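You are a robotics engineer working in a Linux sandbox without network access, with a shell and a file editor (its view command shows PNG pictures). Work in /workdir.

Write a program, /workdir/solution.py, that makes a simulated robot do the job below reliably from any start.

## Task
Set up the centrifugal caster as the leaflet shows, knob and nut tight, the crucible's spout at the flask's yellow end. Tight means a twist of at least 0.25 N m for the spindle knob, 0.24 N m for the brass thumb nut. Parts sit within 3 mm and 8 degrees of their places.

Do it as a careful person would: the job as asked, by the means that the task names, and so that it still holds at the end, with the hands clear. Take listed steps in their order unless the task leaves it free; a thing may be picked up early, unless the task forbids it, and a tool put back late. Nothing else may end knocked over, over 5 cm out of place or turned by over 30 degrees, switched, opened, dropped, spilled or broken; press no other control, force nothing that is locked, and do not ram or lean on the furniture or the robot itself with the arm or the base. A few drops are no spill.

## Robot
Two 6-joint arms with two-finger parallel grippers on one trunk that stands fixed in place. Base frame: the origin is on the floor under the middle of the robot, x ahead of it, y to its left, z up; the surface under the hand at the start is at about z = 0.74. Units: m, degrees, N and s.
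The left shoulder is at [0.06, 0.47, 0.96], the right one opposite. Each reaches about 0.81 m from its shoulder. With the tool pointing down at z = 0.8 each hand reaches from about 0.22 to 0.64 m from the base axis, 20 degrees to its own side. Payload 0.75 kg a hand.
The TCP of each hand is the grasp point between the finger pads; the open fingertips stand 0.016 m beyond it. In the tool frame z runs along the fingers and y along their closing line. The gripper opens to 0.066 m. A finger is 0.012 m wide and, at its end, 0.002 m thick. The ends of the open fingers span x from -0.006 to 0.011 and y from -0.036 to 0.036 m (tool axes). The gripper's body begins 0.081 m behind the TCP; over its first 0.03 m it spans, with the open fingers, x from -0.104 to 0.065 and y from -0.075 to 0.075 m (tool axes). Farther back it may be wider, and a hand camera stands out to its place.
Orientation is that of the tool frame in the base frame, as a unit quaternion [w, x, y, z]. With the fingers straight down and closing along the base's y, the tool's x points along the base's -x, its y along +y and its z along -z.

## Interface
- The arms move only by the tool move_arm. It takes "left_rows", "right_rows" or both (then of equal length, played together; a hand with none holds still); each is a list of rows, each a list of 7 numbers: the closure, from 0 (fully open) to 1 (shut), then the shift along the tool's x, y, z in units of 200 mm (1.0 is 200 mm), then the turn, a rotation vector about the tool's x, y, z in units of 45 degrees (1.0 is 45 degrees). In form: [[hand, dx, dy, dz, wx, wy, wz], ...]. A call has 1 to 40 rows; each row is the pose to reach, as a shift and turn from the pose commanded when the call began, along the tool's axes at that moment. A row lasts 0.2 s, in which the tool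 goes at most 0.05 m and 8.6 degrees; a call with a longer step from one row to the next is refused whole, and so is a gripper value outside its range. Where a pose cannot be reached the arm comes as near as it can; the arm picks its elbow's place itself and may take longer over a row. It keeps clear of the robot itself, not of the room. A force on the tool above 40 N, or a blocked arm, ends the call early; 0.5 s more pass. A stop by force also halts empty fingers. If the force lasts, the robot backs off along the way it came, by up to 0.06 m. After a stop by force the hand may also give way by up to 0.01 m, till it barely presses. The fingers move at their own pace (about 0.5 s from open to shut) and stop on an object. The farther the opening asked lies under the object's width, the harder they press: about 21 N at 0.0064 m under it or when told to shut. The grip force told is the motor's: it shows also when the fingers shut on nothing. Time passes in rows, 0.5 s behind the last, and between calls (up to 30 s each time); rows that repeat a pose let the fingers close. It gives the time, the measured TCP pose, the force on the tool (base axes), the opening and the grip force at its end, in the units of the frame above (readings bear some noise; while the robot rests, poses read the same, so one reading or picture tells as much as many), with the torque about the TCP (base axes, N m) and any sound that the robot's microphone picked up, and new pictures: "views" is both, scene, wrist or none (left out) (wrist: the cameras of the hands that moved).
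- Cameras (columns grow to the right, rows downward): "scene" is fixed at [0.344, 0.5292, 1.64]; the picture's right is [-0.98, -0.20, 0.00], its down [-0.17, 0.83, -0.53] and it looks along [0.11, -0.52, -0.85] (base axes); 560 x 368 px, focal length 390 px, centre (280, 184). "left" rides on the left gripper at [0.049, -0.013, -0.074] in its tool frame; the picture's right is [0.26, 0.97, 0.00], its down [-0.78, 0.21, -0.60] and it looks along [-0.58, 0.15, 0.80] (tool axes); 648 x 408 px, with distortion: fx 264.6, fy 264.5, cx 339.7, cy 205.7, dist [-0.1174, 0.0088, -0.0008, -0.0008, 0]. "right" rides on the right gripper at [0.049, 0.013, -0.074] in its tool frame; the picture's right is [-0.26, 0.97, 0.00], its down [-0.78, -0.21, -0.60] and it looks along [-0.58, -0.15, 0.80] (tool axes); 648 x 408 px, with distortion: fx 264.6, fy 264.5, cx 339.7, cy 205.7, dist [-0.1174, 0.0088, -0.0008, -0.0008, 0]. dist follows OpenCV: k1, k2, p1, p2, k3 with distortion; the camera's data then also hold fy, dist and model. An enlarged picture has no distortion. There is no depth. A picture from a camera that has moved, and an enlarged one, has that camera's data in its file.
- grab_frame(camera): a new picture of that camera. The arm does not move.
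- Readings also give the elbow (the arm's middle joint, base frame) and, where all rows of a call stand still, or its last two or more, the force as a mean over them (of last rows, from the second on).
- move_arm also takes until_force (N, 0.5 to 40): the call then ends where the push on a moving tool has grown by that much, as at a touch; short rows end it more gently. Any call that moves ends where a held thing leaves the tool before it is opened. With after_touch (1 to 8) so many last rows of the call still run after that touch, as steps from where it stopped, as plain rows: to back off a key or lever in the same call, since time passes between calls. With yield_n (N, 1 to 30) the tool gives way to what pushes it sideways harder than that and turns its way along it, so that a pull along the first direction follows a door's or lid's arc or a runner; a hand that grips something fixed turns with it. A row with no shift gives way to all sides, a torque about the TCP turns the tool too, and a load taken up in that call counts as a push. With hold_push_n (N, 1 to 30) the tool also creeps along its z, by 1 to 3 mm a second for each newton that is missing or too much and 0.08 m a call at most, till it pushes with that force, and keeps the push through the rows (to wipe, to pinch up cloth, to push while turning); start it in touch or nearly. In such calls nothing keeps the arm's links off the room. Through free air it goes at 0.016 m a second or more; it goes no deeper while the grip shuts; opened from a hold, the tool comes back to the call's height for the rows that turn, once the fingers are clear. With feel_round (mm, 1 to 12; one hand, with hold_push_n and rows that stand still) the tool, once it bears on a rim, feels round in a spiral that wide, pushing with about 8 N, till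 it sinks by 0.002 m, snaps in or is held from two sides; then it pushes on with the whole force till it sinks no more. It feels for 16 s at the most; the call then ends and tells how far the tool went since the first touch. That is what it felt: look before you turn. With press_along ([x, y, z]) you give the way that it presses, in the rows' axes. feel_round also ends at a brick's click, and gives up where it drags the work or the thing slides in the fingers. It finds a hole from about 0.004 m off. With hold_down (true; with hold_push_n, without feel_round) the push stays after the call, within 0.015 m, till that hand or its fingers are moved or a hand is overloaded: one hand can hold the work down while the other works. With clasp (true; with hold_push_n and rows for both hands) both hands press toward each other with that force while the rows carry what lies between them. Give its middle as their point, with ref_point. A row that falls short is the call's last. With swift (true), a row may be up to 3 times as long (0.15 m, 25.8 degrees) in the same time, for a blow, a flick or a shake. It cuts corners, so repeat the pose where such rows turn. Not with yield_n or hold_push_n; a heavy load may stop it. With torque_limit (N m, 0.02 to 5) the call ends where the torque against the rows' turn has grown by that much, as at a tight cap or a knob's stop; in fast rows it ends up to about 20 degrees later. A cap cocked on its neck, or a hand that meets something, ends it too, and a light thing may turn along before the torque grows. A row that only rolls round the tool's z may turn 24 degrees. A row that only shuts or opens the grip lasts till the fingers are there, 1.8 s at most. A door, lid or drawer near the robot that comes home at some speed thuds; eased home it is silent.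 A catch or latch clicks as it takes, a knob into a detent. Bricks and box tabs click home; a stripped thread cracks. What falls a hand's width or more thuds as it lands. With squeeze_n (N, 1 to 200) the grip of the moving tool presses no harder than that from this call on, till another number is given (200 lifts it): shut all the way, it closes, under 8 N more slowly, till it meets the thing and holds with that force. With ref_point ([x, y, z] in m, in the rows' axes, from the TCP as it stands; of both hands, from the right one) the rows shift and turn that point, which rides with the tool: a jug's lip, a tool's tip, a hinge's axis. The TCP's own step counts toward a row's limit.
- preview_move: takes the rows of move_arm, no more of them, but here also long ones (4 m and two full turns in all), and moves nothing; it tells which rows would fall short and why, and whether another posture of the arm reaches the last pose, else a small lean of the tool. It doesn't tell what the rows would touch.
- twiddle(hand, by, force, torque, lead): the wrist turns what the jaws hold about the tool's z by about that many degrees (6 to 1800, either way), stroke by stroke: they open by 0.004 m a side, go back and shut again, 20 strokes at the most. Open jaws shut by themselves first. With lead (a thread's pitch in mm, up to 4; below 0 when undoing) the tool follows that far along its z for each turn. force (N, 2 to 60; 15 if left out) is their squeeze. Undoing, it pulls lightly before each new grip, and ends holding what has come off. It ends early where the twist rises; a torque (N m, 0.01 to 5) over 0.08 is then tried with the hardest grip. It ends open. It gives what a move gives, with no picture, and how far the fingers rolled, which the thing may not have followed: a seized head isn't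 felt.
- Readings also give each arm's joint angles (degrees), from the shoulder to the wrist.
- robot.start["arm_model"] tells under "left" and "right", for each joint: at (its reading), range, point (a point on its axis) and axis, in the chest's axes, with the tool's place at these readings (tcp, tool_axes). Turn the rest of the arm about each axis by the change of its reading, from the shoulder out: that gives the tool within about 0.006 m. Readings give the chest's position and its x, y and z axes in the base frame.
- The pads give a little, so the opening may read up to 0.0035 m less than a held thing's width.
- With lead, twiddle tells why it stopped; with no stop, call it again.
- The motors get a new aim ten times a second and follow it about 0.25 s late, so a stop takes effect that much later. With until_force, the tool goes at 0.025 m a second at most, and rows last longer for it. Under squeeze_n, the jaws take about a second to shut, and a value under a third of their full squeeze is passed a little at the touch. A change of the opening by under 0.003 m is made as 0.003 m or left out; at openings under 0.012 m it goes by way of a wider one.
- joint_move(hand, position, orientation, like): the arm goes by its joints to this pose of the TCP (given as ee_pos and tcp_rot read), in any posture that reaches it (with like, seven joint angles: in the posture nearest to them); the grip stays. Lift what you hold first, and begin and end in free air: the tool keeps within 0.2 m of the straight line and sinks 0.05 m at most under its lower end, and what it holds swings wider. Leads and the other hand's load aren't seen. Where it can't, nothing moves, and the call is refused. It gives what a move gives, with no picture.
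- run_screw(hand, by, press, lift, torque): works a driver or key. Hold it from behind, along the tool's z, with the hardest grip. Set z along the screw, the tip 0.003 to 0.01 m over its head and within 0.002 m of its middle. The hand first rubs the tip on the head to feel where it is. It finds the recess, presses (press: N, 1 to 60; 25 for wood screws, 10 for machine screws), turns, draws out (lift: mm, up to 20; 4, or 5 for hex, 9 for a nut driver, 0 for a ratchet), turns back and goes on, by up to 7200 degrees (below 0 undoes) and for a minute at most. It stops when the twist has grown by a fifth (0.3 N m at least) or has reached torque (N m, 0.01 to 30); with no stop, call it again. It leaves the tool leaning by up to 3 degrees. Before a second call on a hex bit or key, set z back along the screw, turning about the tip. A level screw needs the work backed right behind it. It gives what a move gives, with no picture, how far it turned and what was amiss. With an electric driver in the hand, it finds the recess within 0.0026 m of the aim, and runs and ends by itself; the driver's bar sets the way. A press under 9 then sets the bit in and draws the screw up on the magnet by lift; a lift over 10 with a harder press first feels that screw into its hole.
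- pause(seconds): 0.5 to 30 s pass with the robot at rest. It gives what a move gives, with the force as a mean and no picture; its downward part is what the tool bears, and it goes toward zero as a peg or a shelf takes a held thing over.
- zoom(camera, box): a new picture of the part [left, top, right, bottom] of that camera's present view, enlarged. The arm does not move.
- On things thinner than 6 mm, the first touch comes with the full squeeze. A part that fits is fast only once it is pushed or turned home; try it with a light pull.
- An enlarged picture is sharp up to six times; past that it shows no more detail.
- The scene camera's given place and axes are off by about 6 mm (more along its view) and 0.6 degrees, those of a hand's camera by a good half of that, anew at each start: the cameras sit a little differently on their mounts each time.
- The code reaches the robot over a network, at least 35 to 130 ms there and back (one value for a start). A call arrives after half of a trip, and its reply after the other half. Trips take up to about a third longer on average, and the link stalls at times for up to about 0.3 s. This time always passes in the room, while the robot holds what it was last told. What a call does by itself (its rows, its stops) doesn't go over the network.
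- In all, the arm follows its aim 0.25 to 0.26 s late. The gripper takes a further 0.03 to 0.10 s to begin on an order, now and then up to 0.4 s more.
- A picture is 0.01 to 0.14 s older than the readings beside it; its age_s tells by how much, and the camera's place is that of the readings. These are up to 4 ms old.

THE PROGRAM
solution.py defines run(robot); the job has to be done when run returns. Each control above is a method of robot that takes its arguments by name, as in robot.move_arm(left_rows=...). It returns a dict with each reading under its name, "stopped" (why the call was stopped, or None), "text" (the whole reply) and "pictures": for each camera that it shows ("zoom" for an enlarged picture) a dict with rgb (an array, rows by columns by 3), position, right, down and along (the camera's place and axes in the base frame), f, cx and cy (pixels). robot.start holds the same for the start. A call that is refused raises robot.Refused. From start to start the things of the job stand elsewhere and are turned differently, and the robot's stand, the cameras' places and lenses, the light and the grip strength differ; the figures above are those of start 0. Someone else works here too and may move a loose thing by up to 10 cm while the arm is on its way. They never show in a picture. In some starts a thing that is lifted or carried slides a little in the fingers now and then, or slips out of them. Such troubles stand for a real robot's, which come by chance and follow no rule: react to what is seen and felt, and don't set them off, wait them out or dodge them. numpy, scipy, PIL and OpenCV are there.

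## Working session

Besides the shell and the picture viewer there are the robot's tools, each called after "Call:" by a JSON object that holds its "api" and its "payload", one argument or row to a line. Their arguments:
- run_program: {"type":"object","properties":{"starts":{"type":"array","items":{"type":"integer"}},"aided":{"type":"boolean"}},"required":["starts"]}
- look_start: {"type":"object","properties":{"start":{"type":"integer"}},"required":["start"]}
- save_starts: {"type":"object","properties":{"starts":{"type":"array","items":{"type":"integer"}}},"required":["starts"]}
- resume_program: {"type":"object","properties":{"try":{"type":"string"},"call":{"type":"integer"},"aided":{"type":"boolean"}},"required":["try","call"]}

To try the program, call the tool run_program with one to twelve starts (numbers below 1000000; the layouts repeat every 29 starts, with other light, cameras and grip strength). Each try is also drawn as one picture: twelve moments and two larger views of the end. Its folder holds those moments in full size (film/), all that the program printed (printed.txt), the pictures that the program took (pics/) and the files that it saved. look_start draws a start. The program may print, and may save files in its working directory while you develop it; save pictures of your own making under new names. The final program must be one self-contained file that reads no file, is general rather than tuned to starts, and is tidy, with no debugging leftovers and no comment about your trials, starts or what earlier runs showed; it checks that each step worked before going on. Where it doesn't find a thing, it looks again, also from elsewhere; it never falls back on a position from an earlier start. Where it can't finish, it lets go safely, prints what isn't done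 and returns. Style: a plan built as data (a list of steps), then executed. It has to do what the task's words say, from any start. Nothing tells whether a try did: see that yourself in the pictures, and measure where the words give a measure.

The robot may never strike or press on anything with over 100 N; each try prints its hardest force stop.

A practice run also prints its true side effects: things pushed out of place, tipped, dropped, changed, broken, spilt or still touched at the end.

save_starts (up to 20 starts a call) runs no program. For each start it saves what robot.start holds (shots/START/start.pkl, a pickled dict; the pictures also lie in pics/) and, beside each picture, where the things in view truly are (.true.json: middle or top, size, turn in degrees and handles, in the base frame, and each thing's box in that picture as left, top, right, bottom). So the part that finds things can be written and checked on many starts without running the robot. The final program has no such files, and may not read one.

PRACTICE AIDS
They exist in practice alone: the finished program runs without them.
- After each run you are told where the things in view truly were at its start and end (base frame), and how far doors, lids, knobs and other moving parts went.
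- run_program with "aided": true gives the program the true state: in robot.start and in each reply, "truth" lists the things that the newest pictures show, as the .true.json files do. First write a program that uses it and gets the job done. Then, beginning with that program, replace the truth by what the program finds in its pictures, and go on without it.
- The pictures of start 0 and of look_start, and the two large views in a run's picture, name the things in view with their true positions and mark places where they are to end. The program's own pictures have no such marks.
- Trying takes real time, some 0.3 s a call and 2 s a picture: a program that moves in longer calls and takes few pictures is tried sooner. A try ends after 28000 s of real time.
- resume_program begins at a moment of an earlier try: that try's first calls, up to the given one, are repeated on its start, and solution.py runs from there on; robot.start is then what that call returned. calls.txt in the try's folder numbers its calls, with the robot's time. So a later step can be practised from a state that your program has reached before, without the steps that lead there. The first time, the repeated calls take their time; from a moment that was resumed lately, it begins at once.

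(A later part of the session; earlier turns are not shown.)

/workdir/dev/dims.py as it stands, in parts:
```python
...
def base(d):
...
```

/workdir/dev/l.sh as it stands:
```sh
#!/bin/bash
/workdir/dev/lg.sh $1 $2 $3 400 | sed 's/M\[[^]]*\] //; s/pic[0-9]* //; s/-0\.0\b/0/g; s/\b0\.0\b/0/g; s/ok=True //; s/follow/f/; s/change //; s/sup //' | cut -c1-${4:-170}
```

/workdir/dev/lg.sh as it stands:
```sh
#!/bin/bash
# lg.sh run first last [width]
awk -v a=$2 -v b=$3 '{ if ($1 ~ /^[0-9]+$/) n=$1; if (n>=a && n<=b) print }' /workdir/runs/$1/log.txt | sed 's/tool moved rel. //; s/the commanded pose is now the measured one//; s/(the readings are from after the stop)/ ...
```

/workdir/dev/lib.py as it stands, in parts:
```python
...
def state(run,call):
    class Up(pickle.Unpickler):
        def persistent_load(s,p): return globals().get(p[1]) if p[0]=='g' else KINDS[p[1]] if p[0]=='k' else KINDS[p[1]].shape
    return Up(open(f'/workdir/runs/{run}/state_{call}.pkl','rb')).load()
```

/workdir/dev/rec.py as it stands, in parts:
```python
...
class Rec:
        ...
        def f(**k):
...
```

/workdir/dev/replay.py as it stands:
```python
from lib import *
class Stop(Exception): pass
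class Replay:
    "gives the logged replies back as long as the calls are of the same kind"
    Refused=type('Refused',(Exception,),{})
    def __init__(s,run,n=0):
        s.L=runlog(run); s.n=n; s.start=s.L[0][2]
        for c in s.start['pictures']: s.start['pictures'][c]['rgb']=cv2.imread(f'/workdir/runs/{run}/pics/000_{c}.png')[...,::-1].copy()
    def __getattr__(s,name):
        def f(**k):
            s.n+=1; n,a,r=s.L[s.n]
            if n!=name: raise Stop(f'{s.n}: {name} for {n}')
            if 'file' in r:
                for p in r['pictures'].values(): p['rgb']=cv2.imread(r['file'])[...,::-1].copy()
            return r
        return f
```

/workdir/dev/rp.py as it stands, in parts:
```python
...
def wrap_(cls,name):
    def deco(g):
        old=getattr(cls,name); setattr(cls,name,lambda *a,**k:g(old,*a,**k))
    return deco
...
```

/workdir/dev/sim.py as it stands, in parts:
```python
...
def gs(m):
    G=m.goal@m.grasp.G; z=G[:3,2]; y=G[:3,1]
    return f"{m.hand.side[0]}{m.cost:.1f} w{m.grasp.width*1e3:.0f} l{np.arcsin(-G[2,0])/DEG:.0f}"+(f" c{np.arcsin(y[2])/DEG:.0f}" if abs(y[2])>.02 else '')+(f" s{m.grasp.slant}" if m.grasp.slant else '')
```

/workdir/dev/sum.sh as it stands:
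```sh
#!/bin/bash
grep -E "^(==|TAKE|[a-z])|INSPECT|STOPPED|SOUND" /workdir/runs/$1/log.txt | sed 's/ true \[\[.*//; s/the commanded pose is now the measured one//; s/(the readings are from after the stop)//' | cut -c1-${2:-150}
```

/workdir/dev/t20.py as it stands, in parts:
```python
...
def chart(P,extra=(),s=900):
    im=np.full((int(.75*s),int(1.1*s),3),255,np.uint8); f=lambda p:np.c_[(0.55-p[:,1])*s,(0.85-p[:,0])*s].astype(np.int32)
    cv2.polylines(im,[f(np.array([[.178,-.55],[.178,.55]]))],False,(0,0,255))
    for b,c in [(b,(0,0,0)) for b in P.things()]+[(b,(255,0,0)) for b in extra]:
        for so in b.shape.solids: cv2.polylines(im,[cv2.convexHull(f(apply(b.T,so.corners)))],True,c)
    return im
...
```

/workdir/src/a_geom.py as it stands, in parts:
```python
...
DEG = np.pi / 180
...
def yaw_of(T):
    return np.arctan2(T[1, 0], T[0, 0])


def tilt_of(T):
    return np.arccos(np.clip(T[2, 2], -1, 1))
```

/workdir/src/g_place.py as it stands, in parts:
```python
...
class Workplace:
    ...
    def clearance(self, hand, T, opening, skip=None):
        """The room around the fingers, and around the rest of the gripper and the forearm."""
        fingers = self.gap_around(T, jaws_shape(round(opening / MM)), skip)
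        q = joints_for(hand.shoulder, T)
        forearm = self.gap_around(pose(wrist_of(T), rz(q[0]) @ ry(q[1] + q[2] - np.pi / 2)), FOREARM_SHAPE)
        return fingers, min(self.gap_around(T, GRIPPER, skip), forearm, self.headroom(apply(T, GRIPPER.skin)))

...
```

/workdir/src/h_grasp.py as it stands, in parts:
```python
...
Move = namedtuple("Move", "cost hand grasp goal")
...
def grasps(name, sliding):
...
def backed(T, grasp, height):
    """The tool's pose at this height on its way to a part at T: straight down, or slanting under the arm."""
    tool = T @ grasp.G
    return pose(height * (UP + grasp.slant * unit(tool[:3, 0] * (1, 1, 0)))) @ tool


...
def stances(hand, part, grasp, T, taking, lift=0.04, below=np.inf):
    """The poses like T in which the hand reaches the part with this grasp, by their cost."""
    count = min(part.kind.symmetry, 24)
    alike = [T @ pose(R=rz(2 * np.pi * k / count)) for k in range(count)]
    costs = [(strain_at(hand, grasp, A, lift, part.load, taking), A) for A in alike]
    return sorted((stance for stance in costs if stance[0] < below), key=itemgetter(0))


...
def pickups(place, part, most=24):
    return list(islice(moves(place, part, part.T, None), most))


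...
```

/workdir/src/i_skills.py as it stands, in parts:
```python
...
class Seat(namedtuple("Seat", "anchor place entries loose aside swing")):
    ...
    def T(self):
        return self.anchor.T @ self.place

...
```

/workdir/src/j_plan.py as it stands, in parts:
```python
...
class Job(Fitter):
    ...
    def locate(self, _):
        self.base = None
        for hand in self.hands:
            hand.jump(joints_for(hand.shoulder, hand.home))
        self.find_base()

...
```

View /workdir/dev/a.png

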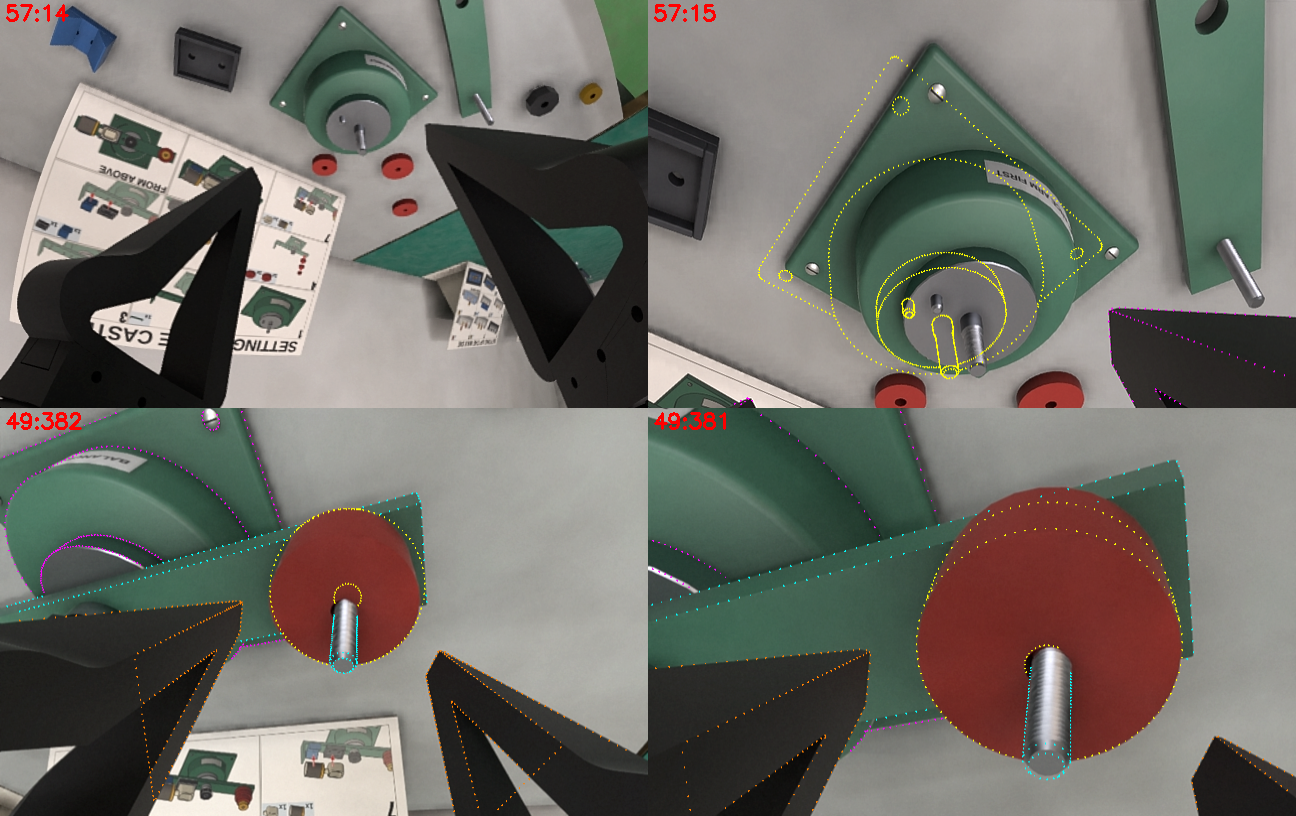

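```bash
cd /workdir; dev/l.sh 030_start49 376 390 150; grep -h INSPECT runs/029*/log.txt runs/030*/log.txt | sed 's/ miss.*sup//; s/ true.*//; s/ *INSPECT //' | python3 -c "
import sys,collections
d=collections.defaultdict(list)
for l in sys.stdin: *n,v=l.split(); d[' '.join(n)].append(v[1:])
for k in d: print(k,' '.join(sorted(d[k])))"; cd dev; cat > t52.py <<'EOF'
from rp import *
import rp
@wrap_(lib.Workplace,'confirm')
def _(old,P,h,pic,b,*a):
    ok=old(P,h,pic,b,*a); print(rp.R.n,'confirm',ok,b.support,b.T[:3,3],yaw_of(b.T)/DEG,tilt_of(b.T)/DEG); return ok
rp.R=Replay('030_start57'); rp.R.L=rp.R.L[:17]+[('end',0,0)]; P=Job(rp.R)
try: P.locate(None)
except Stop as e: print(e)
EOF
python3 t52.py; cd ..; grep -c "r pic.*base" runs/030_start57/log.txt; dev/l.sh 030_start57 31 93 150 | grep " r " | head -12
```

```text
  376 l f 7 to (564.9 200.7 861.4) miss (0.3 -0.4 0.3)(-0.1 0 0) F(9.4 -3.2 -1.6) gap 51.0/33.5
  377 l f 7 to (564.8 200.8 845.7) miss (0.8 -0.3 0.4)(-0.1 0 0.2) F(2.0 -0.4 -2.1) gap 51.0/32.9
  378 l grip 62 F(2.6 -2.7 -1.6) gap 62.0/0.1
  379 l f 5 to (565.2 199.0 870.0) miss (-1.3 0.5 -0.7)(0.1 0.2 0) F(-7.0 3.7 -2.7) gap 62.0/0
  380 l arm 0.96/171 (0.3 1.2 0)(0.2 -0.2 0)
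  381 l large weight ok=False 0.42/156 (0 0 0)(0 0 0)
  382 l large weight 0.61/139 (0.1 -0.2 -0.1)(0.3 0.1 0)
  INSPECT large weight miss (-1.9 0 0.8)(-8.8 -14.9 0.5) 0.61 true [[0.553, 0.174, 0.832] y98.0 t0 z[0.826, 0.838]] [[0.553, 0.174, 0.82] y-86.0 t0 z[
fit the large weight: the large weight does not sit right
== RECOVER: call 382 t=681.7
  383 l grip 66 F(-1.4 1.0 -0.2) gap 66.0/0
  384 l f 7 to (565.2 201.2 932.0) miss (-0.8 0.7 0.5)(0.1 -0.1 0.1) F(2.9 -0.8 0.4) gap 66.0/0.2
  385 r grip 39 F(-0.4 0.2 -0.9) gap 38.6/0.1
TAKE large weight l cost 0.1 w52 lean 12 cant 0 slant 0 at (562.0 201.9 827.4) to (563.9 202.1 826.7)
  386 l f 10 to (558.5 203.8 905.0) miss (0.1 -0.6 -1.4)(0 -0.1 -0.1) F(0 0.5 0.1) gap 66.0/0.2
  387 l large weight 0.84/140 (-13.3 4.9 5.9)(-1.6 -3.8 -0.3)
  388 l f 5 to (577.6 195.5 876.6) miss (-0.8 1.4 0.5)(-0.1 0.1 0.1) F(1.4 -0.8 -0.3) gap 66.0/0
  389 l large weight ok=False 0.48/150 (0 0 0)(0 0 0)
fit the large weight: the large weight is not where it was
== RECOVER: call 389 t=694.6
  390 r grip 51 F(0.7 1.1 0.8) gap 50.6/0
arm .76 .77 .79 .81 .81 .81 .82 .85 .86 .88 .88 .88 .88 .89 .89 .92
collar .83 .83 .85 .85 .85 .87 .90 .92 .92 .94 .94 .95 .95 .95 .96
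knob .82 .85 .90 .92 .92 .92 .92 .92 .93 .93 .93 .95 .95 .97 .98
large weight .61 .67 .75 .75 .75 .76 .76 .79 .80 .81 .81 .81 .81 .81 .81 .82 .83 .83 .83 .84 .84 .84 .85 .86 .88 .88 .90 .90 .91 .93
small weight .68 .72 .73 .74 .77 .79 .80 .81 .83 .84 .86 .87 .88 .96
nut .93 .94 .94 .95 .95 .95 .96 .96 .96 .96 .97 .97 .98 .98
cradle .83 .85 .87 .88 .89 .90 .91 .91 .93 .93 .95 .95 .97
carriage .69 .78 .78 .79 .80 .80 .81 .82 .82 .83 .86 .87 .90
crucible .48 .60 .65 .74 .79 .83 .84 .84 .85 .87 .89 .90 .90 .91
flask .73 .74 .76 .77 .78 .80 .83 .84 .85 .87 .89 .91 .91 .92
6 confirm True 0.912 [0.4975 0.1595 0.7376] -88.54630613576605 1.3275668603414856
9 confirm True 0.872 [0.5026 0.155  0.7397] -88.00207338696592 1.4010090797747694
10 True base 0.87/500 (3.2 3.3 -0.1)(1.0 -1.0 -0.0) 0.01s
15 confirm True 0.66 [0.4929 0.1704 0.7487] 11.693859845964655 3.0770436698546306
15 False base 0.23/500 (-0.0 -0.0 0.0)(-0.0 -0.0 0.0) 0.01s
17: move_arm for end
1
  32 r f 16 to (360.0 -100.0 1020.0) miss (0.2 0.6 0.9)(0.1 0.1 -0.1) F(1.1 4.1 0.5) gap 65.9/0
  34 r f 9 to (220.0 -120.0 1020.0) miss (0.7 -1.6 -1.0)(0 0.1 0.1) F(-1.5 -2.5 -2.7) gap 65.9/0.1
  36 r f 13 to (470.0 -150.0 1020.0) miss (0 -1.8 3.5)(0.1 -0.3 -0.1) F(-0.1 -0.3 0.4) gap 65.9/0.1
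  38 r f 16 to (280.0 -420.0 1060.0) miss (-0.1 1.3 0)(0.2 0 -0.1) F(-0.8 0.5 -0.9) gap 65.9/0
  51 r f 14 to (520.0 -300.0 1020.0) miss (0.1 0.1 0.8)(0 -0.2 0) F(0.6 -0.1 -0.4) gap 65.9/0.1
  53 r f 10 to (360.0 -320.0 1020.0) miss (-0.2 0.1 -1.0)(0 0 -0.1) F(0.9 0.4 0.2) gap 65.9/0
  55 r f 9 to (220.0 -330.0 1020.0) miss (0.3 0.4 0.5)(-0.1 -0.1 0) F(0.8 1.5 -0.6) gap 65.9/0
  57 r f 8 to (280.0 -420.0 1060.0) miss (-0.4 0.6 0.1)(0 0 0) F(-2.4 -1.0 -2.9) gap 65.9/0
  84 r f 18 to (290.0 -20.0 1020.0) miss (1.3 -1.3 1.2)(0 0.1 -0.2) F(1.3 3.3 1.9) gap 65.9/0.1
  86 r f 13 to (420.0 -230.0 1020.0) miss (0.3 -0.3 -2.2)(0 0.1 0) F(-0.8 -1.2 -1.2) gap 65.9/0.1
  88 r f 9 to (290.0 -220.0 1020.0) miss (0.9 -0.7 -1.4)(-0.1 0 0.3) F(2.3 0.4 -1.2) gap 65.9/0
  90 r f 16 to (560.0 -420.0 1020.0) miss (-0.7 0.8 1.6)(0.1 -0.1 0.1) F(1.6 0.4 1.1) gap 65.9/0.1
```

```bash
cd /workdir; dev/sum.sh 030_start42 | head -12; ls runs/030_start42/state*; cd dev; cat > t53.py <<'EOF'
from t20 import *
cs=sorted(int(f.split('_')[-1][:-4]) for f in glob.glob('/workdir/runs/030_start42/state_*'))
P=state('030_start42',cs[1])
part=[b for b in P.loose if b.name=='collar'][0]; print(part.T[:3,3],P.base.T[:3,3],P.leaflet.T[:3,3],yaw_of(P.leaflet.T)/DEG)
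print([gs(m._replace(goal=part.T)) for m in pickups(P,part)][:5])
cv2.imwrite('a.png',chart(P,s=600))
for h in P.hands:
  for g in grasps('collar',False)[::2]:
    st=stances(h,part,g,part.T,True)
    if st:
        r=[(min(min(P.clearance(h,backed(A,g,z),g.opening,part)) for z in (.001,.02,.04,.06)),c,A) for c,A in st]; cl,c,A=max(r,key=itemgetter(0))
        print(gs(Move(c,h,g,A)),round(yaw_of(A)/DEG),[np.round(np.array(P.clearance(h,backed(A,g,z),g.opening,part))*1e3).tolist() for z in (.001,.02,.06)])
EOF
python3 t53.py; grep -E "collar" ../runs/026_start42/log.txt | grep -E "TAKE|DONE"
```

```text
== DONE locate base: call 15 t=23.8
== DONE find parts: call 46 t=74.2
TAKE carriage r cost 1.6 w50 lean 12 cant 0 slant 0 at (529.5 -71.8 740.0) to (420.0 -125.0 740.0)
== DONE make room for arm: call 63 t=111.7
TAKE arm l cost 3.3 w40 lean 24 cant 4 slant 0 at (339.8 93.4 740.0) to (518.6 72.5 802.0)
  INSPECT arm miss (0.5 0.4 0.1)(0.1 -0.0 -0.3) sup 0.86
== DONE fit arm: call 95 t=178.9
fit the collar: no grasp takes the collar to its place
== RECOVER: call 95 t=178.9
fit the collar: no grasp takes the collar to its place
== RECOVER: call 98 t=185.1
fit the collar: no grasp takes the collar to its place
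runs/030_start42/state_15.pkl
runs/030_start42/state_46.pkl
runs/030_start42/state_63.pkl
runs/030_start42/state_95.pkl
runs/030_start42/state_98.pkl
runs/030_start42/state_99.pkl
[0.6256 0.1065 0.74  ] [0.5186 0.0725 0.74  ] [0.7136 0.0275 0.74  ] 1.5
[]
l1.3 w32 l32 -63 [[-3.0, 11.0], [8.0, 20.0], [20.0, 20.0]]
l0.8 w32 l40 -63 [[-6.0, 6.0], [7.0, 20.0], [20.0, 20.0]]
l1.4 w32 l48 -63 [[-7.0, 4.0], [3.0, 13.0], [20.0, 20.0]]
TAKE collar l cost 1.8 w32 lean 40 cant 0 slant 0 at (623.1 101.4 740.0) to (560.0 375.0 740.0)
TAKE collar l cost 0.3 w32 lean 20 cant 0 slant 0 at (560.2 377.0 740.0) to (515.9 69.9 814.0)
== DONE fit collar: call 156 t=260.0
```

View /workdir/dev/a.png

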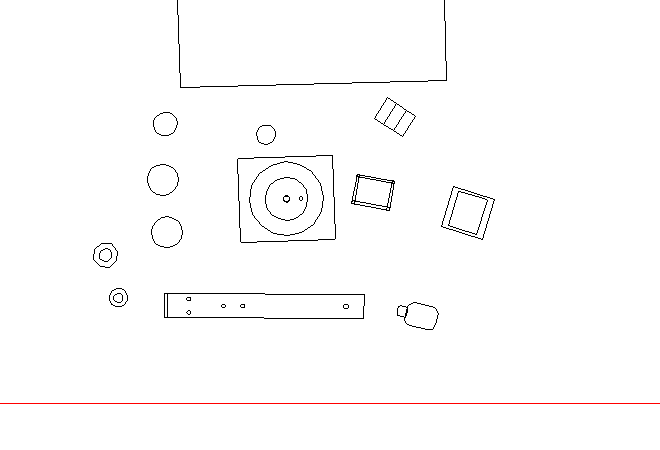

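```bash
cd /workdir && wc -l src/* && cat src/g_place.py
```

```text
    94 src/a_geom.py
   127 src/b_shape.py
   122 src/c_parts.py
   175 src/d_fit.py
   343 src/e_hand.py
   150 src/f_find.py
   303 src/g_place.py
   216 src/h_grasp.py
   316 src/i_skills.py
   188 src/j_plan.py
  2034 total
# ------------------------------------------------------------------ what is where

FLASK_ON_REST = 6 * MM
VIEWS = [(0.36, 0.10), (0.22, 0.12), (0.47, 0.15), (0.52, 0.30), (0.36, 0.32), (0.22, 0.33),
         (0.29, 0.02), (0.42, 0.23), (0.29, 0.22), (0.56, 0.42), (0.42, 0.45)]


def resting_height(body):
    return BENCH + FLASK_ON_REST * (body.name == "flask")


class Workplace:
    """The two hands and all that they have seen."""

    def __init__(self, robot):
        self.robot, self.hands = robot, [Hand(robot, side) for side in ("left", "right")]
        self.base, self.rotor, self.rest, self.leaflet, self.loose = None, None, None, None, []
        self.lost, self.obstacles, self.misgrasps = [], [], Counter()

    def things(self):
        return [body for body in [self.base, self.rotor, self.rest, self.leaflet] + self.loose + self.obstacles
                if body and not body.held]

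    def screens(self, hand):
        return [hand.jaws()] + [body for body in [hand.held] + self.things() if body and body not in self.obstacles]

    def miss(self, part, hand):
        """Take in that a part is no longer where it was thought to be."""
        if part.held:
            hand.empty()
        self.loose.remove(part)
        self.lost.append(part)

    # -------------------------------------------------------------- moving clear of things

    def gap_around(self, T, shape, skip=None, far=0.02):
        """The room between a shape at T and the things."""
        skin = apply(T, shape.skin)
        low, high = skin.min(0), skin.max(0)
        for thing in self.things():
            theirs, their_low, their_high = thing.extent()
            if thing is not skip and max(*(low - their_high), *(their_low - high)) < far:
                far = thing.shape.distance(apply(inv(thing.T), skin), far)
                far = shape.distance(apply(inv(T), theirs), far)
        return far

    def headroom(self, points):
        """The room over the bench and over low things that may stand beside the parts."""
        return (points[:, 2] - BENCH - 0.045 * (abs(points[:, 1] - self.base.T[1, 3]) > 0.41)).min()

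    def clearance(self, hand, T, opening, skip=None):
        """The room around the fingers, and around the rest of the gripper and the forearm."""
        fingers = self.gap_around(T, jaws_shape(round(opening / MM)), skip)
        q = joints_for(hand.shoulder, T)
        forearm = self.gap_around(pose(wrist_of(T), rz(q[0]) @ ry(q[1] + q[2] - np.pi / 2)), FOREARM_SHAPE)
        return fingers, min(self.gap_around(T, GRIPPER, skip), forearm, self.headroom(apply(T, GRIPPER.skin)))

    def crossing(self, hand, start, goal):
        """Poses from one to the other that are in reach, turning either way round, or None."""
        spin = Rotation.from_matrix(goal[:3, :3] @ start[:3, :3].T).as_quat()
        short = wrap(2 * np.arctan2(spin[2], spin[3]))
        for angle in (short, short - np.copysign(2 * np.pi, short)):
            rest = rotvec((rz(angle) @ start[:3, :3]).T @ goal[:3, :3])
            count = int(max(norm(wrist_of(goal) - wrist_of(start)) / 0.03, (abs(angle) + norm(rest)) / (6 * DEG))) + 2
            poses = [pose(wrist_of(start) * (1 - t) + wrist_of(goal) * t, rz(angle * t) @ start[:3, :3] @ turn(rest * t))
                     @ pose(UP * HAND) for t in np.linspace(0, 1, count)]
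            path = np.array([hand.readings_for(T) for T in poses])
            if (abs(np.clip(path, *JOINT_RANGE) - path)[1:, 3:] == 0).all() and abs(np.diff(path, axis=0)).max() < 1:
                return poses
        if not hand.held:
            first, last = hand.readings_for(start), hand.readings_for(goal)
            return [hand.true_pose(q) for q in np.linspace(first, last, int(abs(last - first).max() / (5 * DEG)) + 2)]

    def passes(self, hand, T, room):
        jaws = jaws_shape(round(hand.gap / MM))
        if min(*self.clearance(hand, T, hand.gap), self.headroom(apply(T, jaws.corners))) < room \
                or hand.trunk_room(hand.readings_for(T)) < 4 * MM:
            return False
        if not hand.held:
            return True
        skin = apply(T @ hand.held.T, hand.held.shape.skin)
        return min(self.gap_around(T @ hand.held.T, hand.held.shape), self.headroom(skin),
                   np.maximum(skin[:, 0] - TRUNK_FRONT, skin[:, 2] - TRUNK_TOP).min() + 0.01) >= room

    def travel(self, hand, goal):
        """Up, across at the lowest height that clears everything, and down to the goal."""
        for other in self.hands:
            if other is not hand and goal is not hand.home and norm((other.T - other.home)[:3, 3]) > 0.06:
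                self.travel(other, other.home)
        start = hand.T
        for height in np.arange(min(start[2, 3], goal[2, 3]), 1.12, 0.02):
            ends = [raised(T, max(0, height - T[2, 3])) for T in (start, goal)]
            poses = self.crossing(hand, *ends)
            if poses and (not self.base or all(self.passes(hand, T, 0.016) for T in poses)):
                down = np.linspace(ends[1][2, 3] - goal[2, 3], 0, int((ends[1][2, 3] - goal[2, 3]) / 0.02) + 2)
                if hand.held:
                    hand.follow(hand.line(ends[0]))
                hand.follow(hand.line(ends[0], 0.03) + poses + [raised(goal, dz) for dz in down])
                return
        raise Trouble(f"the {hand.side} hand has no clear way")

    # -------------------------------------------------------------- looking

    def measure(self, hand, picture, free, reach, start=None):
        """Fit the bodies and the hand's pose to a picture; keep the result if the first body fits."""
        bodies, before = list(free), {body: body.T for body in free}
        carrier, covariance = fit([picture], hand.T, slack(8, 8, 2.5, 2.5), free, self.screens(hand), reach, start)
        first = bodies[0]
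        if first in self.loose and first.kind.symmetry == 1:
            wrong = first.support < 0.48 or marks_support(picture, carrier, first, self.screens(hand)) < 0.42
        else:
            wrong = first.support < (0.55 if first in self.loose else 0.5)
        if wrong or first.seen < 40:
            for body in bodies:
                body.T = before[body]
            return False
        hand.learn(carrier, 6 * covariance[:6, :6] + np.diag(slack(0.1, 0.1, 0.05, 0.05) ** 2))
        change = covariance[6:, :6] @ np.linalg.solve(covariance[:6, :6], between(carrier, hand.T))
        for body, x in zip(bodies, change.reshape(-1, 6)):
            body.T = body.T @ step(x)
        return True

    def look(self, hand, free, doubt, focus=None):
        """Look closely at the first of these bodies, which may seem off by `doubt`, and at what is held."""
        target = next(iter(free))
        focus = apply(target.T, target.shape.corners) if focus is None else focus
        points = apply(inv(hand.T), focus)
        if hand.held:
            near = apply(hand.held.T, hand.held.shape.skin)
            points = np.vstack([points, near[norm(near) < 0.07]])
        picture = hand.picture(points, doubt + 3 * MM)
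        if hand.held:
            self.find_held(hand, picture)
        expected, middle = target.T, focus.mean(0)
        ray = middle - (hand.T @ hand.mount)[:3, 3]
        start = None
        if doubt > 3 * MM:
            spins = (0,) if target.kind.symmetry == ROUND or doubt < 8 * MM else (-4 * DEG, 0, 4 * DEG)
            depths = np.linspace(-doubt, doubt, 2 * int(doubt / norm(ray) * 25) + 3) * 0.7
            snap(picture, hand.T, target, [pose(middle + unit(ray) * depth, rz(spin)) @ pose(-middle) @ expected
                                           for depth, spin in product(depths, spins)], self.screens(hand), doubt)
            if target.name == "arm" and target in self.loose:
                slide_along(picture, hand.T, target, self.screens(hand), doubt)
            start, target.T = expected @ inv(target.T) @ hand.T, expected
        depths = apply(in_camera(picture, hand.T, target), outline(picture, hand.T, target, most=100)[0])[:, 2]
        return self.measure(hand, picture, free, 3.5 * MM * picture.f / np.median([*depths, norm(ray)]), start)

    def find_held(self, hand, picture):
        """Measure how the part sits in the fingers, where it may have slid or swung."""
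        part, screens = hand.held, self.screens(hand)
        if not hand.holds():
            raise Trouble(f"the {part.name} is not in the fingers")
        if not in_sight(picture, hand.T, part, screens, 0.35):
            return
        before, swings = part.T, [(0,), (-6, -3, 3, 6), (-24, -18, -12), (12, 18, 24)]
        settle(picture, hand.T, part, [[pose(PAD, ry(a * DEG)) @ pose(-PAD) @ before for a in group] for group in swings],
               screens, 8 * MM)
        if part.support < 0.4:
            part.T = before
            raise Trouble(f"the {part.name} does not show in the fingers")

    def sight(self, hand, part, doubt):
        """Look closely at a part that lies on the bench, or at the stretch of it near the fingers."""
        skin = apply(part.T, part.shape.skin)
        away = norm(skin - hand.T[:3, 3])
        free = {part: slack(15, 0.2, 0.1, 8 * (part.kind.symmetry < ROUND))}
        return self.look(hand, free, doubt, skin[away < np.hypot(away.min(), 0.08)])

    # -------------------------------------------------------------- searching

    def search(self, hand, picture, name):
        """The thing of this name that the picture shows and a closer look confirms, or None."""
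        screens, kind, found = self.screens(hand), KINDS[name], []
        view = PlanView(picture, hand.T, [body for body in screens if body is not self.rest])
        if self.base:
            view.seen &= (abs(GRID - self.base.T[:2, 3] + (0.1, 0)) < (0.38, 0.45)).all(-1)
        for poses in view.guesses(kind, 8):
            body = Body(name, poses[0])
            score = snap(picture, hand.T, body, [raised(T, resting_height(body) - BENCH) for T in poses], screens, 0.01)
            if score > (0.25 if kind.tint == GREEN else 0.42) and share_seen(picture, hand.T, body, screens) > 0.6:
                found.append((score, body))
        for _, body in sorted(found, key=lambda guess: -guess[0])[:3]:
            close = hand.picture(apply(inv(hand.T) @ body.T, body.shape.corners), 0.012)
            if self.confirm(hand, close, body, screens, view.bench):
                return body, close
        return None, None

    def confirm(self, hand, picture, body, screens, bench):
        """Whether the body, or the body turned end for end, has the picture's edges and its own tint."""
        marked, results = body.kind.symmetry == 1 and body.name != "base", []
        for guess in [body.T, body.T @ body.shape.end_for_end][:1 + marked]:
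            snap(picture, hand.T, body, [guess @ pose(R=rz(a * DEG)) for a in (-6, -3, -1.5, 0, 1.5, 3, 6)],
                 screens, 0.012)
            if body.name == "arm":
                fit([picture], hand.T, slack(), {body: slack(8, 8, 1, 4)}, screens, 14)
                slide_along(picture, hand.T, body, screens, 0.08)
            for reach in (14, 7):
                fit([picture], hand.T, slack(), {body: slack(8, 8, 3, 4)}, screens, reach)
            marks = np.nan_to_num(marks_support(picture, hand.T, body, screens)) if marked else 1
            results.append((marks, body.support, body.T))
        marks, body.support, body.T = max(results, key=lambda result: result[0] + result[1])
        x, y, z, length, width = np.array(body.kind.patch) * MM
        spots = [(x + a * length, y + b * width, z) for a, b in product(np.linspace(-0.42, 0.42, 8), repeat=2)]
        uv = picture.project(apply(in_camera(picture, hand.T, body), spots))
        u, v = uv[picture.shows(uv)].astype(int).T
        tinted = (likeness(picture.tone[v, u] @ TINT.T - bench, body.kind.tint) > 0.2).sum() > 0.25 * len(spots)
        lies = abs(body.T[2, 3] - resting_height(body)) < (0.025 if self.base else 0.07) and tilt_of(body.T) < 12 * DEG
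        return marks > 0.5 and body.support > (0.45 if body.name == "arm" else 0.6) and tinted and lies

    def views(self, near=None):
        """The hands' places for a look at the bench; those that show the point `near` come first."""
        views = [(hand, pose((x, y * hand.sign, 1.02), DOWN)) for some in (VIEWS[:3], VIEWS[3:6], VIEWS[6:])
                 for hand in self.hands for x, y in some]
        return views if near is None else sorted(views, key=lambda view: norm(view[1][:2, 3] + (0.08, 0) - near[:2]))

    def pictures(self, views):
        """Go to one view after another and give the hand with its picture."""
        for hand, view in views:
            hand.grip(WIDEST)
            self.travel(hand, view)
            if hand.mount is not hand.told_mount or hand.calibrate():
                yield hand, hand.picture()

    def find_base(self):
        """Find the caster's base, and set the readings of both hands right by it."""
        for finder, picture in self.pictures(self.views()):
            rough, _ = self.search(finder, picture, "base")
            if rough and all(self.orient(hand, rough.T[:3, 3]) for hand in
                             sorted(self.hands, key=lambda hand: norm(hand.shoulder - rough.T[:3, 3]))):
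                return
            self.base = None
        raise Trouble("the caster's base is not to be seen")

    def orient(self, hand, spot):
        """Look at the base from the hand's own side. The first hand to see it fixes its pose."""
        heading = np.arctan2(*(spot - hand.shoulder)[1::-1])
        views = [(hand, pose((*spot[:2], 0.98), rz(heading + aside * DEG)) @ pose((-back, 0, 0), tool_turn(0, 0.4)))
                 for back, aside in ((0.08, 0), (0.1, 15), (0.1, -15), (0.13, 0))]
        for _, picture in self.pictures(view for view in views if hand.strain(view[1]) < np.inf):
            known, self.base = self.base, None
            seen, close = self.search(hand, picture, "base")
            self.base = known or seen and self.base_with_pin(hand, seen.T)
            if seen and self.base:
                ends = round(wrap(yaw_of(self.base.T) - yaw_of(seen.T)) / np.pi)
                start = self.base.T @ inv(seen.T @ pose(R=rz(ends * np.pi))) @ hand.T
                if self.measure(hand, close, {self.base: slack()}, 6, start):
                    return True
            self.base = known
        return False

    def base_with_pin(self, hand, T):
        """The base seen at T, put level on the bench and turned the way that its drive pin shows, or None."""
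        ends = [T, T @ pose(R=rz(np.pi))]
        hub = hand.picture(apply(inv(hand.T) @ T, circle(36, 66) * MM))
        contrasts = np.array([pin_contrast(hub, hand, end) for end in ends])
        if not contrasts.max() > 2 * contrasts.min():
            return None
        T = ends[contrasts.argmax()]
        level = flattened(T) @ inv(T) @ hand.T
        return Body("base", flattened(pose(wrist_of(hand.T) - wrist_of(level)) @ T))

    def survey(self, names, near=None):
        """Look from one place after another till these things are found. Gives what is still missing."""
        names = list(names)
        for hand, picture in self.pictures(self.views(near) if names else ()):
            if share_seen(picture, hand.T, self.base, self.screens(hand)) > 0.5:
                self.look(hand, {self.base: slack()}, 0.015)
            for name in list(names):
                body, _ = self.search(hand, picture, name)
                if body and self.take_in(body, (hand.T @ hand.mount)[:3, 3]):
                    names.remove(name)
            if not names:
                break
        return names

    def take_in(self, body, eye):
        """Put a part that an eye has seen on the bench, unless a known thing is there."""
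        ray = body.T[:3, 3] - eye
        body.T = pose(eye + ray * (resting_height(body) - eye[2]) / ray[2], rz(yaw_of(body.T)))
        if self.gap_around(body.T, body.shape, self.rest) < -5 * MM or \
                any(norm((body.T - other.T)[:3, 3]) < 0.02 for other in self.loose):
            return False
        self.loose.append(body)
        if body.name == "flask" and not self.rest:
            self.rest = Body("rest", flattened(body.T), shape=FLASK_REST)
        return True

    def find_leaflet(self):
        """Find the leaflet's stand with the scene camera, which the known things set right."""
        scene = self.robot.start["pictures"]["scene"]
        camera, pictures = camera_pose(scene), [Picture(scene)]
        for hand in self.hands:
            self.travel(hand, hand.home)
            picture = Picture(self.robot.grab_frame(camera="scene")["pictures"]["scene"])
            _, uv, normal = map(np.vstack, zip(*[outline(picture, camera, body, (), 80) for body in self.things()]))
            picture.centre = picture.centre + best_shift(picture, uv, normal, 16, 1)[0]
            pictures.append(picture)
        score, T = leaflet_in(pictures, camera, self.base)
        if score < 0.25:
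            raise Trouble("the leaflet is not to be seen")
        self.leaflet = Body("leaflet", T, shape=LEAFLET)
```

```bash
cd /workdir && cat src/h_grasp.py
```

```text
# ------------------------------------------------------------------ choosing grasps

# Where the fingers take a part, in its own frame (mm, degrees): the place of the pads, the headings that
# they may lean toward, the part's width there, the least height of a fingertip, the opening to come with,
# the cants to choose from, and a cost.
Pinch = namedtuple("Pinch", "at headings width tip opening cants cost")
LEVEL, CANTED = (0,), (0, -7, 7)
PINCHES = {
    "arm": [Pinch((24, 0, 0), (0, 180), 40, 1, 54, (0, -4, 4, -8, 8), 0)],
    "collar": [Pinch((0, 0, 0), (0,), 32, 1.5, 52, LEVEL, 0)],
    "knob": [Pinch((0, 0, 0), (22.5,), 41, 5, 58, LEVEL, 0)],
    "large weight": [Pinch((0, 0, 0), (0,), 52, 1.5, 66, LEVEL, 0)],
    "small weight": [Pinch((0, 0, 0), (0,), 40, 1.5, 58, LEVEL, 0)],
    "nut": [Pinch((0, 0, 0), (15,), 30.5, 3, 48, LEVEL, 0)],
    "carriage": [Pinch((0, 0, 0), (0,), 49.6, 2, 66, CANTED, 0), Pinch((29.6, 0, 0), (90, -90), 4.3, 10, 15, LEVEL, 1.5)],
    "cradle": [Pinch((0, 0, 0), (0,), 56, 5, 66, CANTED, 0), Pinch((0, 14, 0), (90, -90), 40, 2, 50, LEVEL, 0.5)],
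    "crucible": [Pinch((2, 0, 20), (0, 180), 38, 12, 56, CANTED, 0)]
    + [Pinch((0.6, 14.5 * side, 17), (-90 * side,), 52.6, 11, 66, LEVEL, 2) for side in (-1, 1)],
    "flask": [Pinch((0, 0, 22), (0, 180), 50, 8, 66, (0, -8, 8, -16, 16, -22, 22), 0)],
}
DRAGS = {"arm": [Pinch((179.5, 0, 0), (90, -90), 5, 22, 24, LEVEL, 2),
                 Pinch((-120, 0, 0), (0, 90, 180, -90), 8, 20, 26, LEVEL, 2)]}
PAD = np.array([3.5, 0, 10]) * MM
LEANS = np.arange(-24, 49, 4) * DEG
Grasp = namedtuple("Grasp", "G width opening cost slant")
Move = namedtuple("Move", "cost hand grasp goal")
NO_MOVE = Move(np.inf, None, None, None)


def grasp_for(pinch, heading, lean, cant=0.0):
    """G is the tool's pose in the part's frame."""
    R = tool_turn(heading, lean, cant)
    tips = oblong(-1.3, 8.7, -pinch.opening / 2, pinch.opening / 2, 15) @ R.T
    at = np.maximum(pinch.at - R @ PAD / MM, (-np.inf, -np.inf, pinch.tip - tips[:, 2].min()))
    cost = pinch.cost + ((lean / DEG - 10) / 30) ** 2 + 1.5 * (cant / DEG / max(*pinch.cants, 1)) ** 2
    return Grasp(pose(at * MM, R), pinch.width * MM, pinch.opening * MM, cost, 0.0)


@lru_cache(None)
def grasps(name, sliding):
    shape = KINDS[name].shape
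    every = [grasp_for(pinch, heading * DEG, lean, cant * DEG) for pinch in PINCHES[name] + DRAGS.get(name, []) * sliding
             for heading, lean, cant in product(pinch.headings, LEANS, pinch.cants)]
    return [grasp for grasp in every if GRIPPER.distance(apply(inv(grasp.G), shape.skin)) > 4 * MM
            and shape.distance(apply(grasp.G, GRIPPER.skin)) > 4 * MM
            and jaws_shape(round(release_opening(grasp) / MM)).distance(apply(inv(grasp.G), shape.skin)) > MM]


def release_opening(grasp):
    return min(grasp.opening, grasp.width + 0.01)


def backed(T, grasp, height):
    """The tool's pose at this height on its way to a part at T: straight down, or slanting under the arm."""
    tool = T @ grasp.G
    return pose(height * (UP + grasp.slant * unit(tool[:3, 0] * (1, 1, 0)))) @ tool


def strain_at(hand, grasp, T, lift=0.04, load=0.0, taking=False):
    """The strain with a part at T and above it. The heavy arm may be tipped a little on its way onto the spindle."""
    on_bench = T[2, 3] < BENCH + 0.03
    for angle in np.arange(0, -13, -2.5) if load > HEAVY and not (taking or on_bench) else (0,):
        tool = hand.tipped(T @ grasp.G, T[:3, 3], angle * DEG) if angle else T @ grasp.G
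        strain = hand.strain(tool, load, taking and on_bench)
        if strain < np.inf:
            strain = max(strain, hand.strain(raised(tool, lift), load))
        if strain < np.inf:
            break
    return strain - angle


def stances(hand, part, grasp, T, taking, lift=0.04, below=np.inf):
    """The poses like T in which the hand reaches the part with this grasp, by their cost."""
    count = min(part.kind.symmetry, 24)
    alike = [T @ pose(R=rz(2 * np.pi * k / count)) for k in range(count)]
    costs = [(strain_at(hand, grasp, A, lift, part.load, taking), A) for A in alike]
    return sorted((stance for stance in costs if stance[0] < below), key=itemgetter(0))


def crowding(place, hand, part, grasp, T, taking):
    """The cost of tight room and a blocked view on the way to a part at T; infinite where there is no way."""
    fingers, body = 1.0, 1.0
    for height in (0.001 if taking else 0.004, 0.02, 0.04, 0.06):
        tool = backed(T, grasp, height)
        fingers, body = np.minimum((fingers, body), place.clearance(
            hand, tool, grasp.opening if taking else release_opening(grasp), part))
        if taking and height > 0.01 and T[2, 3] < BENCH + 0.03:
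            fingers = min(fingers, place.gap_around(tool @ inv(grasp.G), part.shape, part) + 2 * MM)
        if fingers < 0.5 * MM or body < 3 * MM:
            return np.inf
    hidden = 0.0
    if place.rotor:
        on_arm, (x, y, z) = inv(place.rotor.T) @ T, 0.7 * part.shape.corners.max(0)
        eye = (on_arm @ grasp.G @ hand.mount)[:3, 3]
        hidden = place.rotor.shape.hides(eye, apply(on_arm, oblong(-x, x, -y, y, z)), 0).mean()
    return max(0, 2 - body / 0.008) ** 2 + max(0, 1.25 - fingers / 0.004) ** 2 + grasp.slant + 6 * hidden ** 2


def roomiest(place, hand, part, grasp, options, taking):
    """Of these stances the cheapest: its cost, the part's pose and the grasp."""
    best = np.inf, None, grasp
    for (cost, T), slant in product(options, (0, 0.6, 1.4) if taking and place.rotor else (0,)):
        if cost + slant < best[0]:
            slanted = grasp._replace(slant=slant)
            best = min(best, (cost + crowding(place, hand, part, slanted, T, taking), T, slanted), key=itemgetter(0))
    return best


def moves(place, part, start, goal, lift=0.04):
    """The ways to take a part from `start` to `goal` in one grasp, cheapest first. Either may be None."""
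    queue = []
    for hand, grasp in product(place.hands, grasps(part.name, part.sliding)):
        ends = [(0, None)] if goal is None else stances(hand, part, grasp, goal, False, lift)
        begins = ends and ([(0, None)] if start is None else stances(hand, part, grasp, start, True))
        if begins:
            grasp = grasp._replace(cost=grasp.cost + place.misgrasps[part.name, hand, grasp.width])
            heappush(queue, (grasp.cost + 0.5 * begins[0][0] + ends[0][0], len(queue), hand, grasp, begins, ends))
    while queue:
        cost, number, hand, grasp, begins, ends = heappop(queue)
        if begins is None:
            yield Move(cost, hand, grasp, ends)
            continue
        putting, end, _ = (0, None, None) if goal is None else roomiest(place, hand, part, grasp, ends, False)
        cost = grasp.cost + putting
        if start is not None and cost < np.inf:
            taking, begin, grasp = roomiest(place, hand, part, grasp, begins, True)
            cost += 0.5 * taking
            if cost < np.inf:
                grasp = grasp._replace(G=inv(start) @ begin @ grasp.G)
                end = None if goal is None else end @ inv(begin) @ start
        if cost < np.inf:
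            heappush(queue, (cost, number, hand, grasp, None, end))


def free_poses(place, part):
    """Poses on the open bench, clear of the things and of the arm's place, each with a cost."""
    taken = np.ones(GRID.shape[:2], np.uint8)
    for thing in [thing for thing in place.things() if thing is not part] + [Body("arm", place.base.T)]:
        cells = (apply(thing.T, thing.shape.corners)[:, 1::-1] - GRID[0, 0, ::-1]) / CELL
        cv2.fillConvexPoly(taken, cv2.convexHull(cells.astype(np.int32)), 0)
    room = cv2.distanceTransform(taken, cv2.DIST_L2, 5) * CELL
    x, y = place.base.T[:2, 3]
    room[(GRID[..., 0] < max(0.2, x - 0.275)) | (GRID[..., 0] > x + 0.07) | (abs(GRID[..., 1] - y) > 0.36)] = 0
    yaws = np.arange(0, 2 * np.pi / part.kind.symmetry - 0.01, np.pi / (12 if part.name == "arm" else 6))
    poses = []
    for spot, yaw in product(GRID[::8, ::10][room[::8, ::10] > 0.03], yaws):
        T = pose((*spot, BENCH), rz(yaw))
        cells = ((apply(T, part.shape.skin)[:, :2] - GRID[0, 0]) / CELL).astype(int)
        least = room[tuple(np.clip(cells, 0, np.array(room.shape) - 1).T)].min()
        if least > 8 * MM:
            poses.append(((max(0, 0.04 - least) / 0.02) ** 2 + 2 * norm(spot - part.T[:2, 3]), T))
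    return poses


def best_move(place, part, start, goal, lift=0.04):
    return next(moves(place, part, start, goal, lift), NO_MOVE)


def pickups(place, part, most=24):
    return list(islice(moves(place, part, part.T, None), most))


def stopover(place, part, firsts, then=NO_MOVE, toward=None):
    """The best move, with one of the `firsts` grasps, to a free place: one where the move `then` can begin,
    or one that is nearer to the hand `toward`."""
    options = free_poses(place, part) if firsts else []
    if toward:
        options = [(cost + 20 * abs(norm(T[:2, 3] - toward.shoulder[:2]) - 0.45), T) for cost, T in options
                   if norm((T - part.T)[:3, 3]) > 0.04]
    elif part.name == "flask" and place.rest:
        options = [(cost + 2, T) for cost, T in options]
        options += [(0, raised(place.rest.T @ pose(R=rz(a)), FLASK_ON_REST)) for a in (0, np.pi)]
    best = NO_MOVE
    for cost, T in sorted(options, key=itemgetter(0)):
        if then.hand and cost < best.cost:
            stands = stances(then.hand, part, then.grasp, T, True, below=best.cost - cost)
            cost += roomiest(place, then.hand, part, then.grasp, stands, True)[0]
        for taking, hand, grasp, _ in firsts:
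            extra = cost + taking - firsts[0].cost
            if extra < best.cost:
                stands = [(strain, A) for strain, A in stances(hand, part, grasp, T, False, below=best.cost - extra)
                          if hand.gets_to(A @ grasp.G)]
                putting, end, _ = roomiest(place, hand, part, grasp, stands, False)
                best = min(best, Move(extra + putting - 0.3, hand, grasp, end), key=itemgetter(0))
    return best


def slide_for(place, part):
    """The move that slides a part over the bench toward a shoulder, away from the trunk and from other things."""
    def awkward(T):
        at = apply(T, middle)
        reach = min(norm(at[:2] - each.shoulder[:2]) for each in place.hands)
        return max(reach, 0.5) + 2 * max(0, 0.29 - at[0]) - place.gap_around(T, part.shape, part)

    def clear(T):
        x, y, _ = T[:3, 3] - place.base.T[:3, 3]
        return (x > -0.22 or T[0, 3] > part.T[0, 3]) and (abs(y) < 0.3 or y * (T - part.T)[1, 3] < 0) \
            and place.gap_around(T, part.shape, part) > least \
            and strain_at(hand, grasp, T) + crowding(place, hand, part, grasp, T, False) < np.inf

    part.sliding, middle = True, np.array(PINCHES[part.name][0].at) * MM
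    firsts, best = pickups(place, part), NO_MOVE
    part.sliding, least = False, min(8 * MM, place.gap_around(part.T, part.shape, part) - MM)
    for (cost, hand, grasp, _), way, spin in product(firsts[::6], np.arange(16) * np.pi / 8, (0, -2, 2, -4, 4)):
        pivot, last = (part.T @ grasp.G)[:3, 3], awkward(part.T)
        arm = (pivot - apply(part.T, middle)) * (1, 1, 0)
        trail = np.cross(arm, rz(way)[:, 0])[2] / (arm @ arm + 0.008) + spin * (norm(arm) < 0.05)
        for distance in np.arange(1, 10) * 0.012:
            T = pose(pivot + rz(way)[:, 0] * distance, rz(trail * distance)) @ pose(-pivot) @ part.T
            if awkward(T) > last - 2 * MM or not clear(T):
                break
            last = awkward(T)
            best = min(best, Move(0.2 * cost + 0.1 * abs(spin) + 100 * last, hand, grasp, T), key=itemgetter(0))
    return best
```

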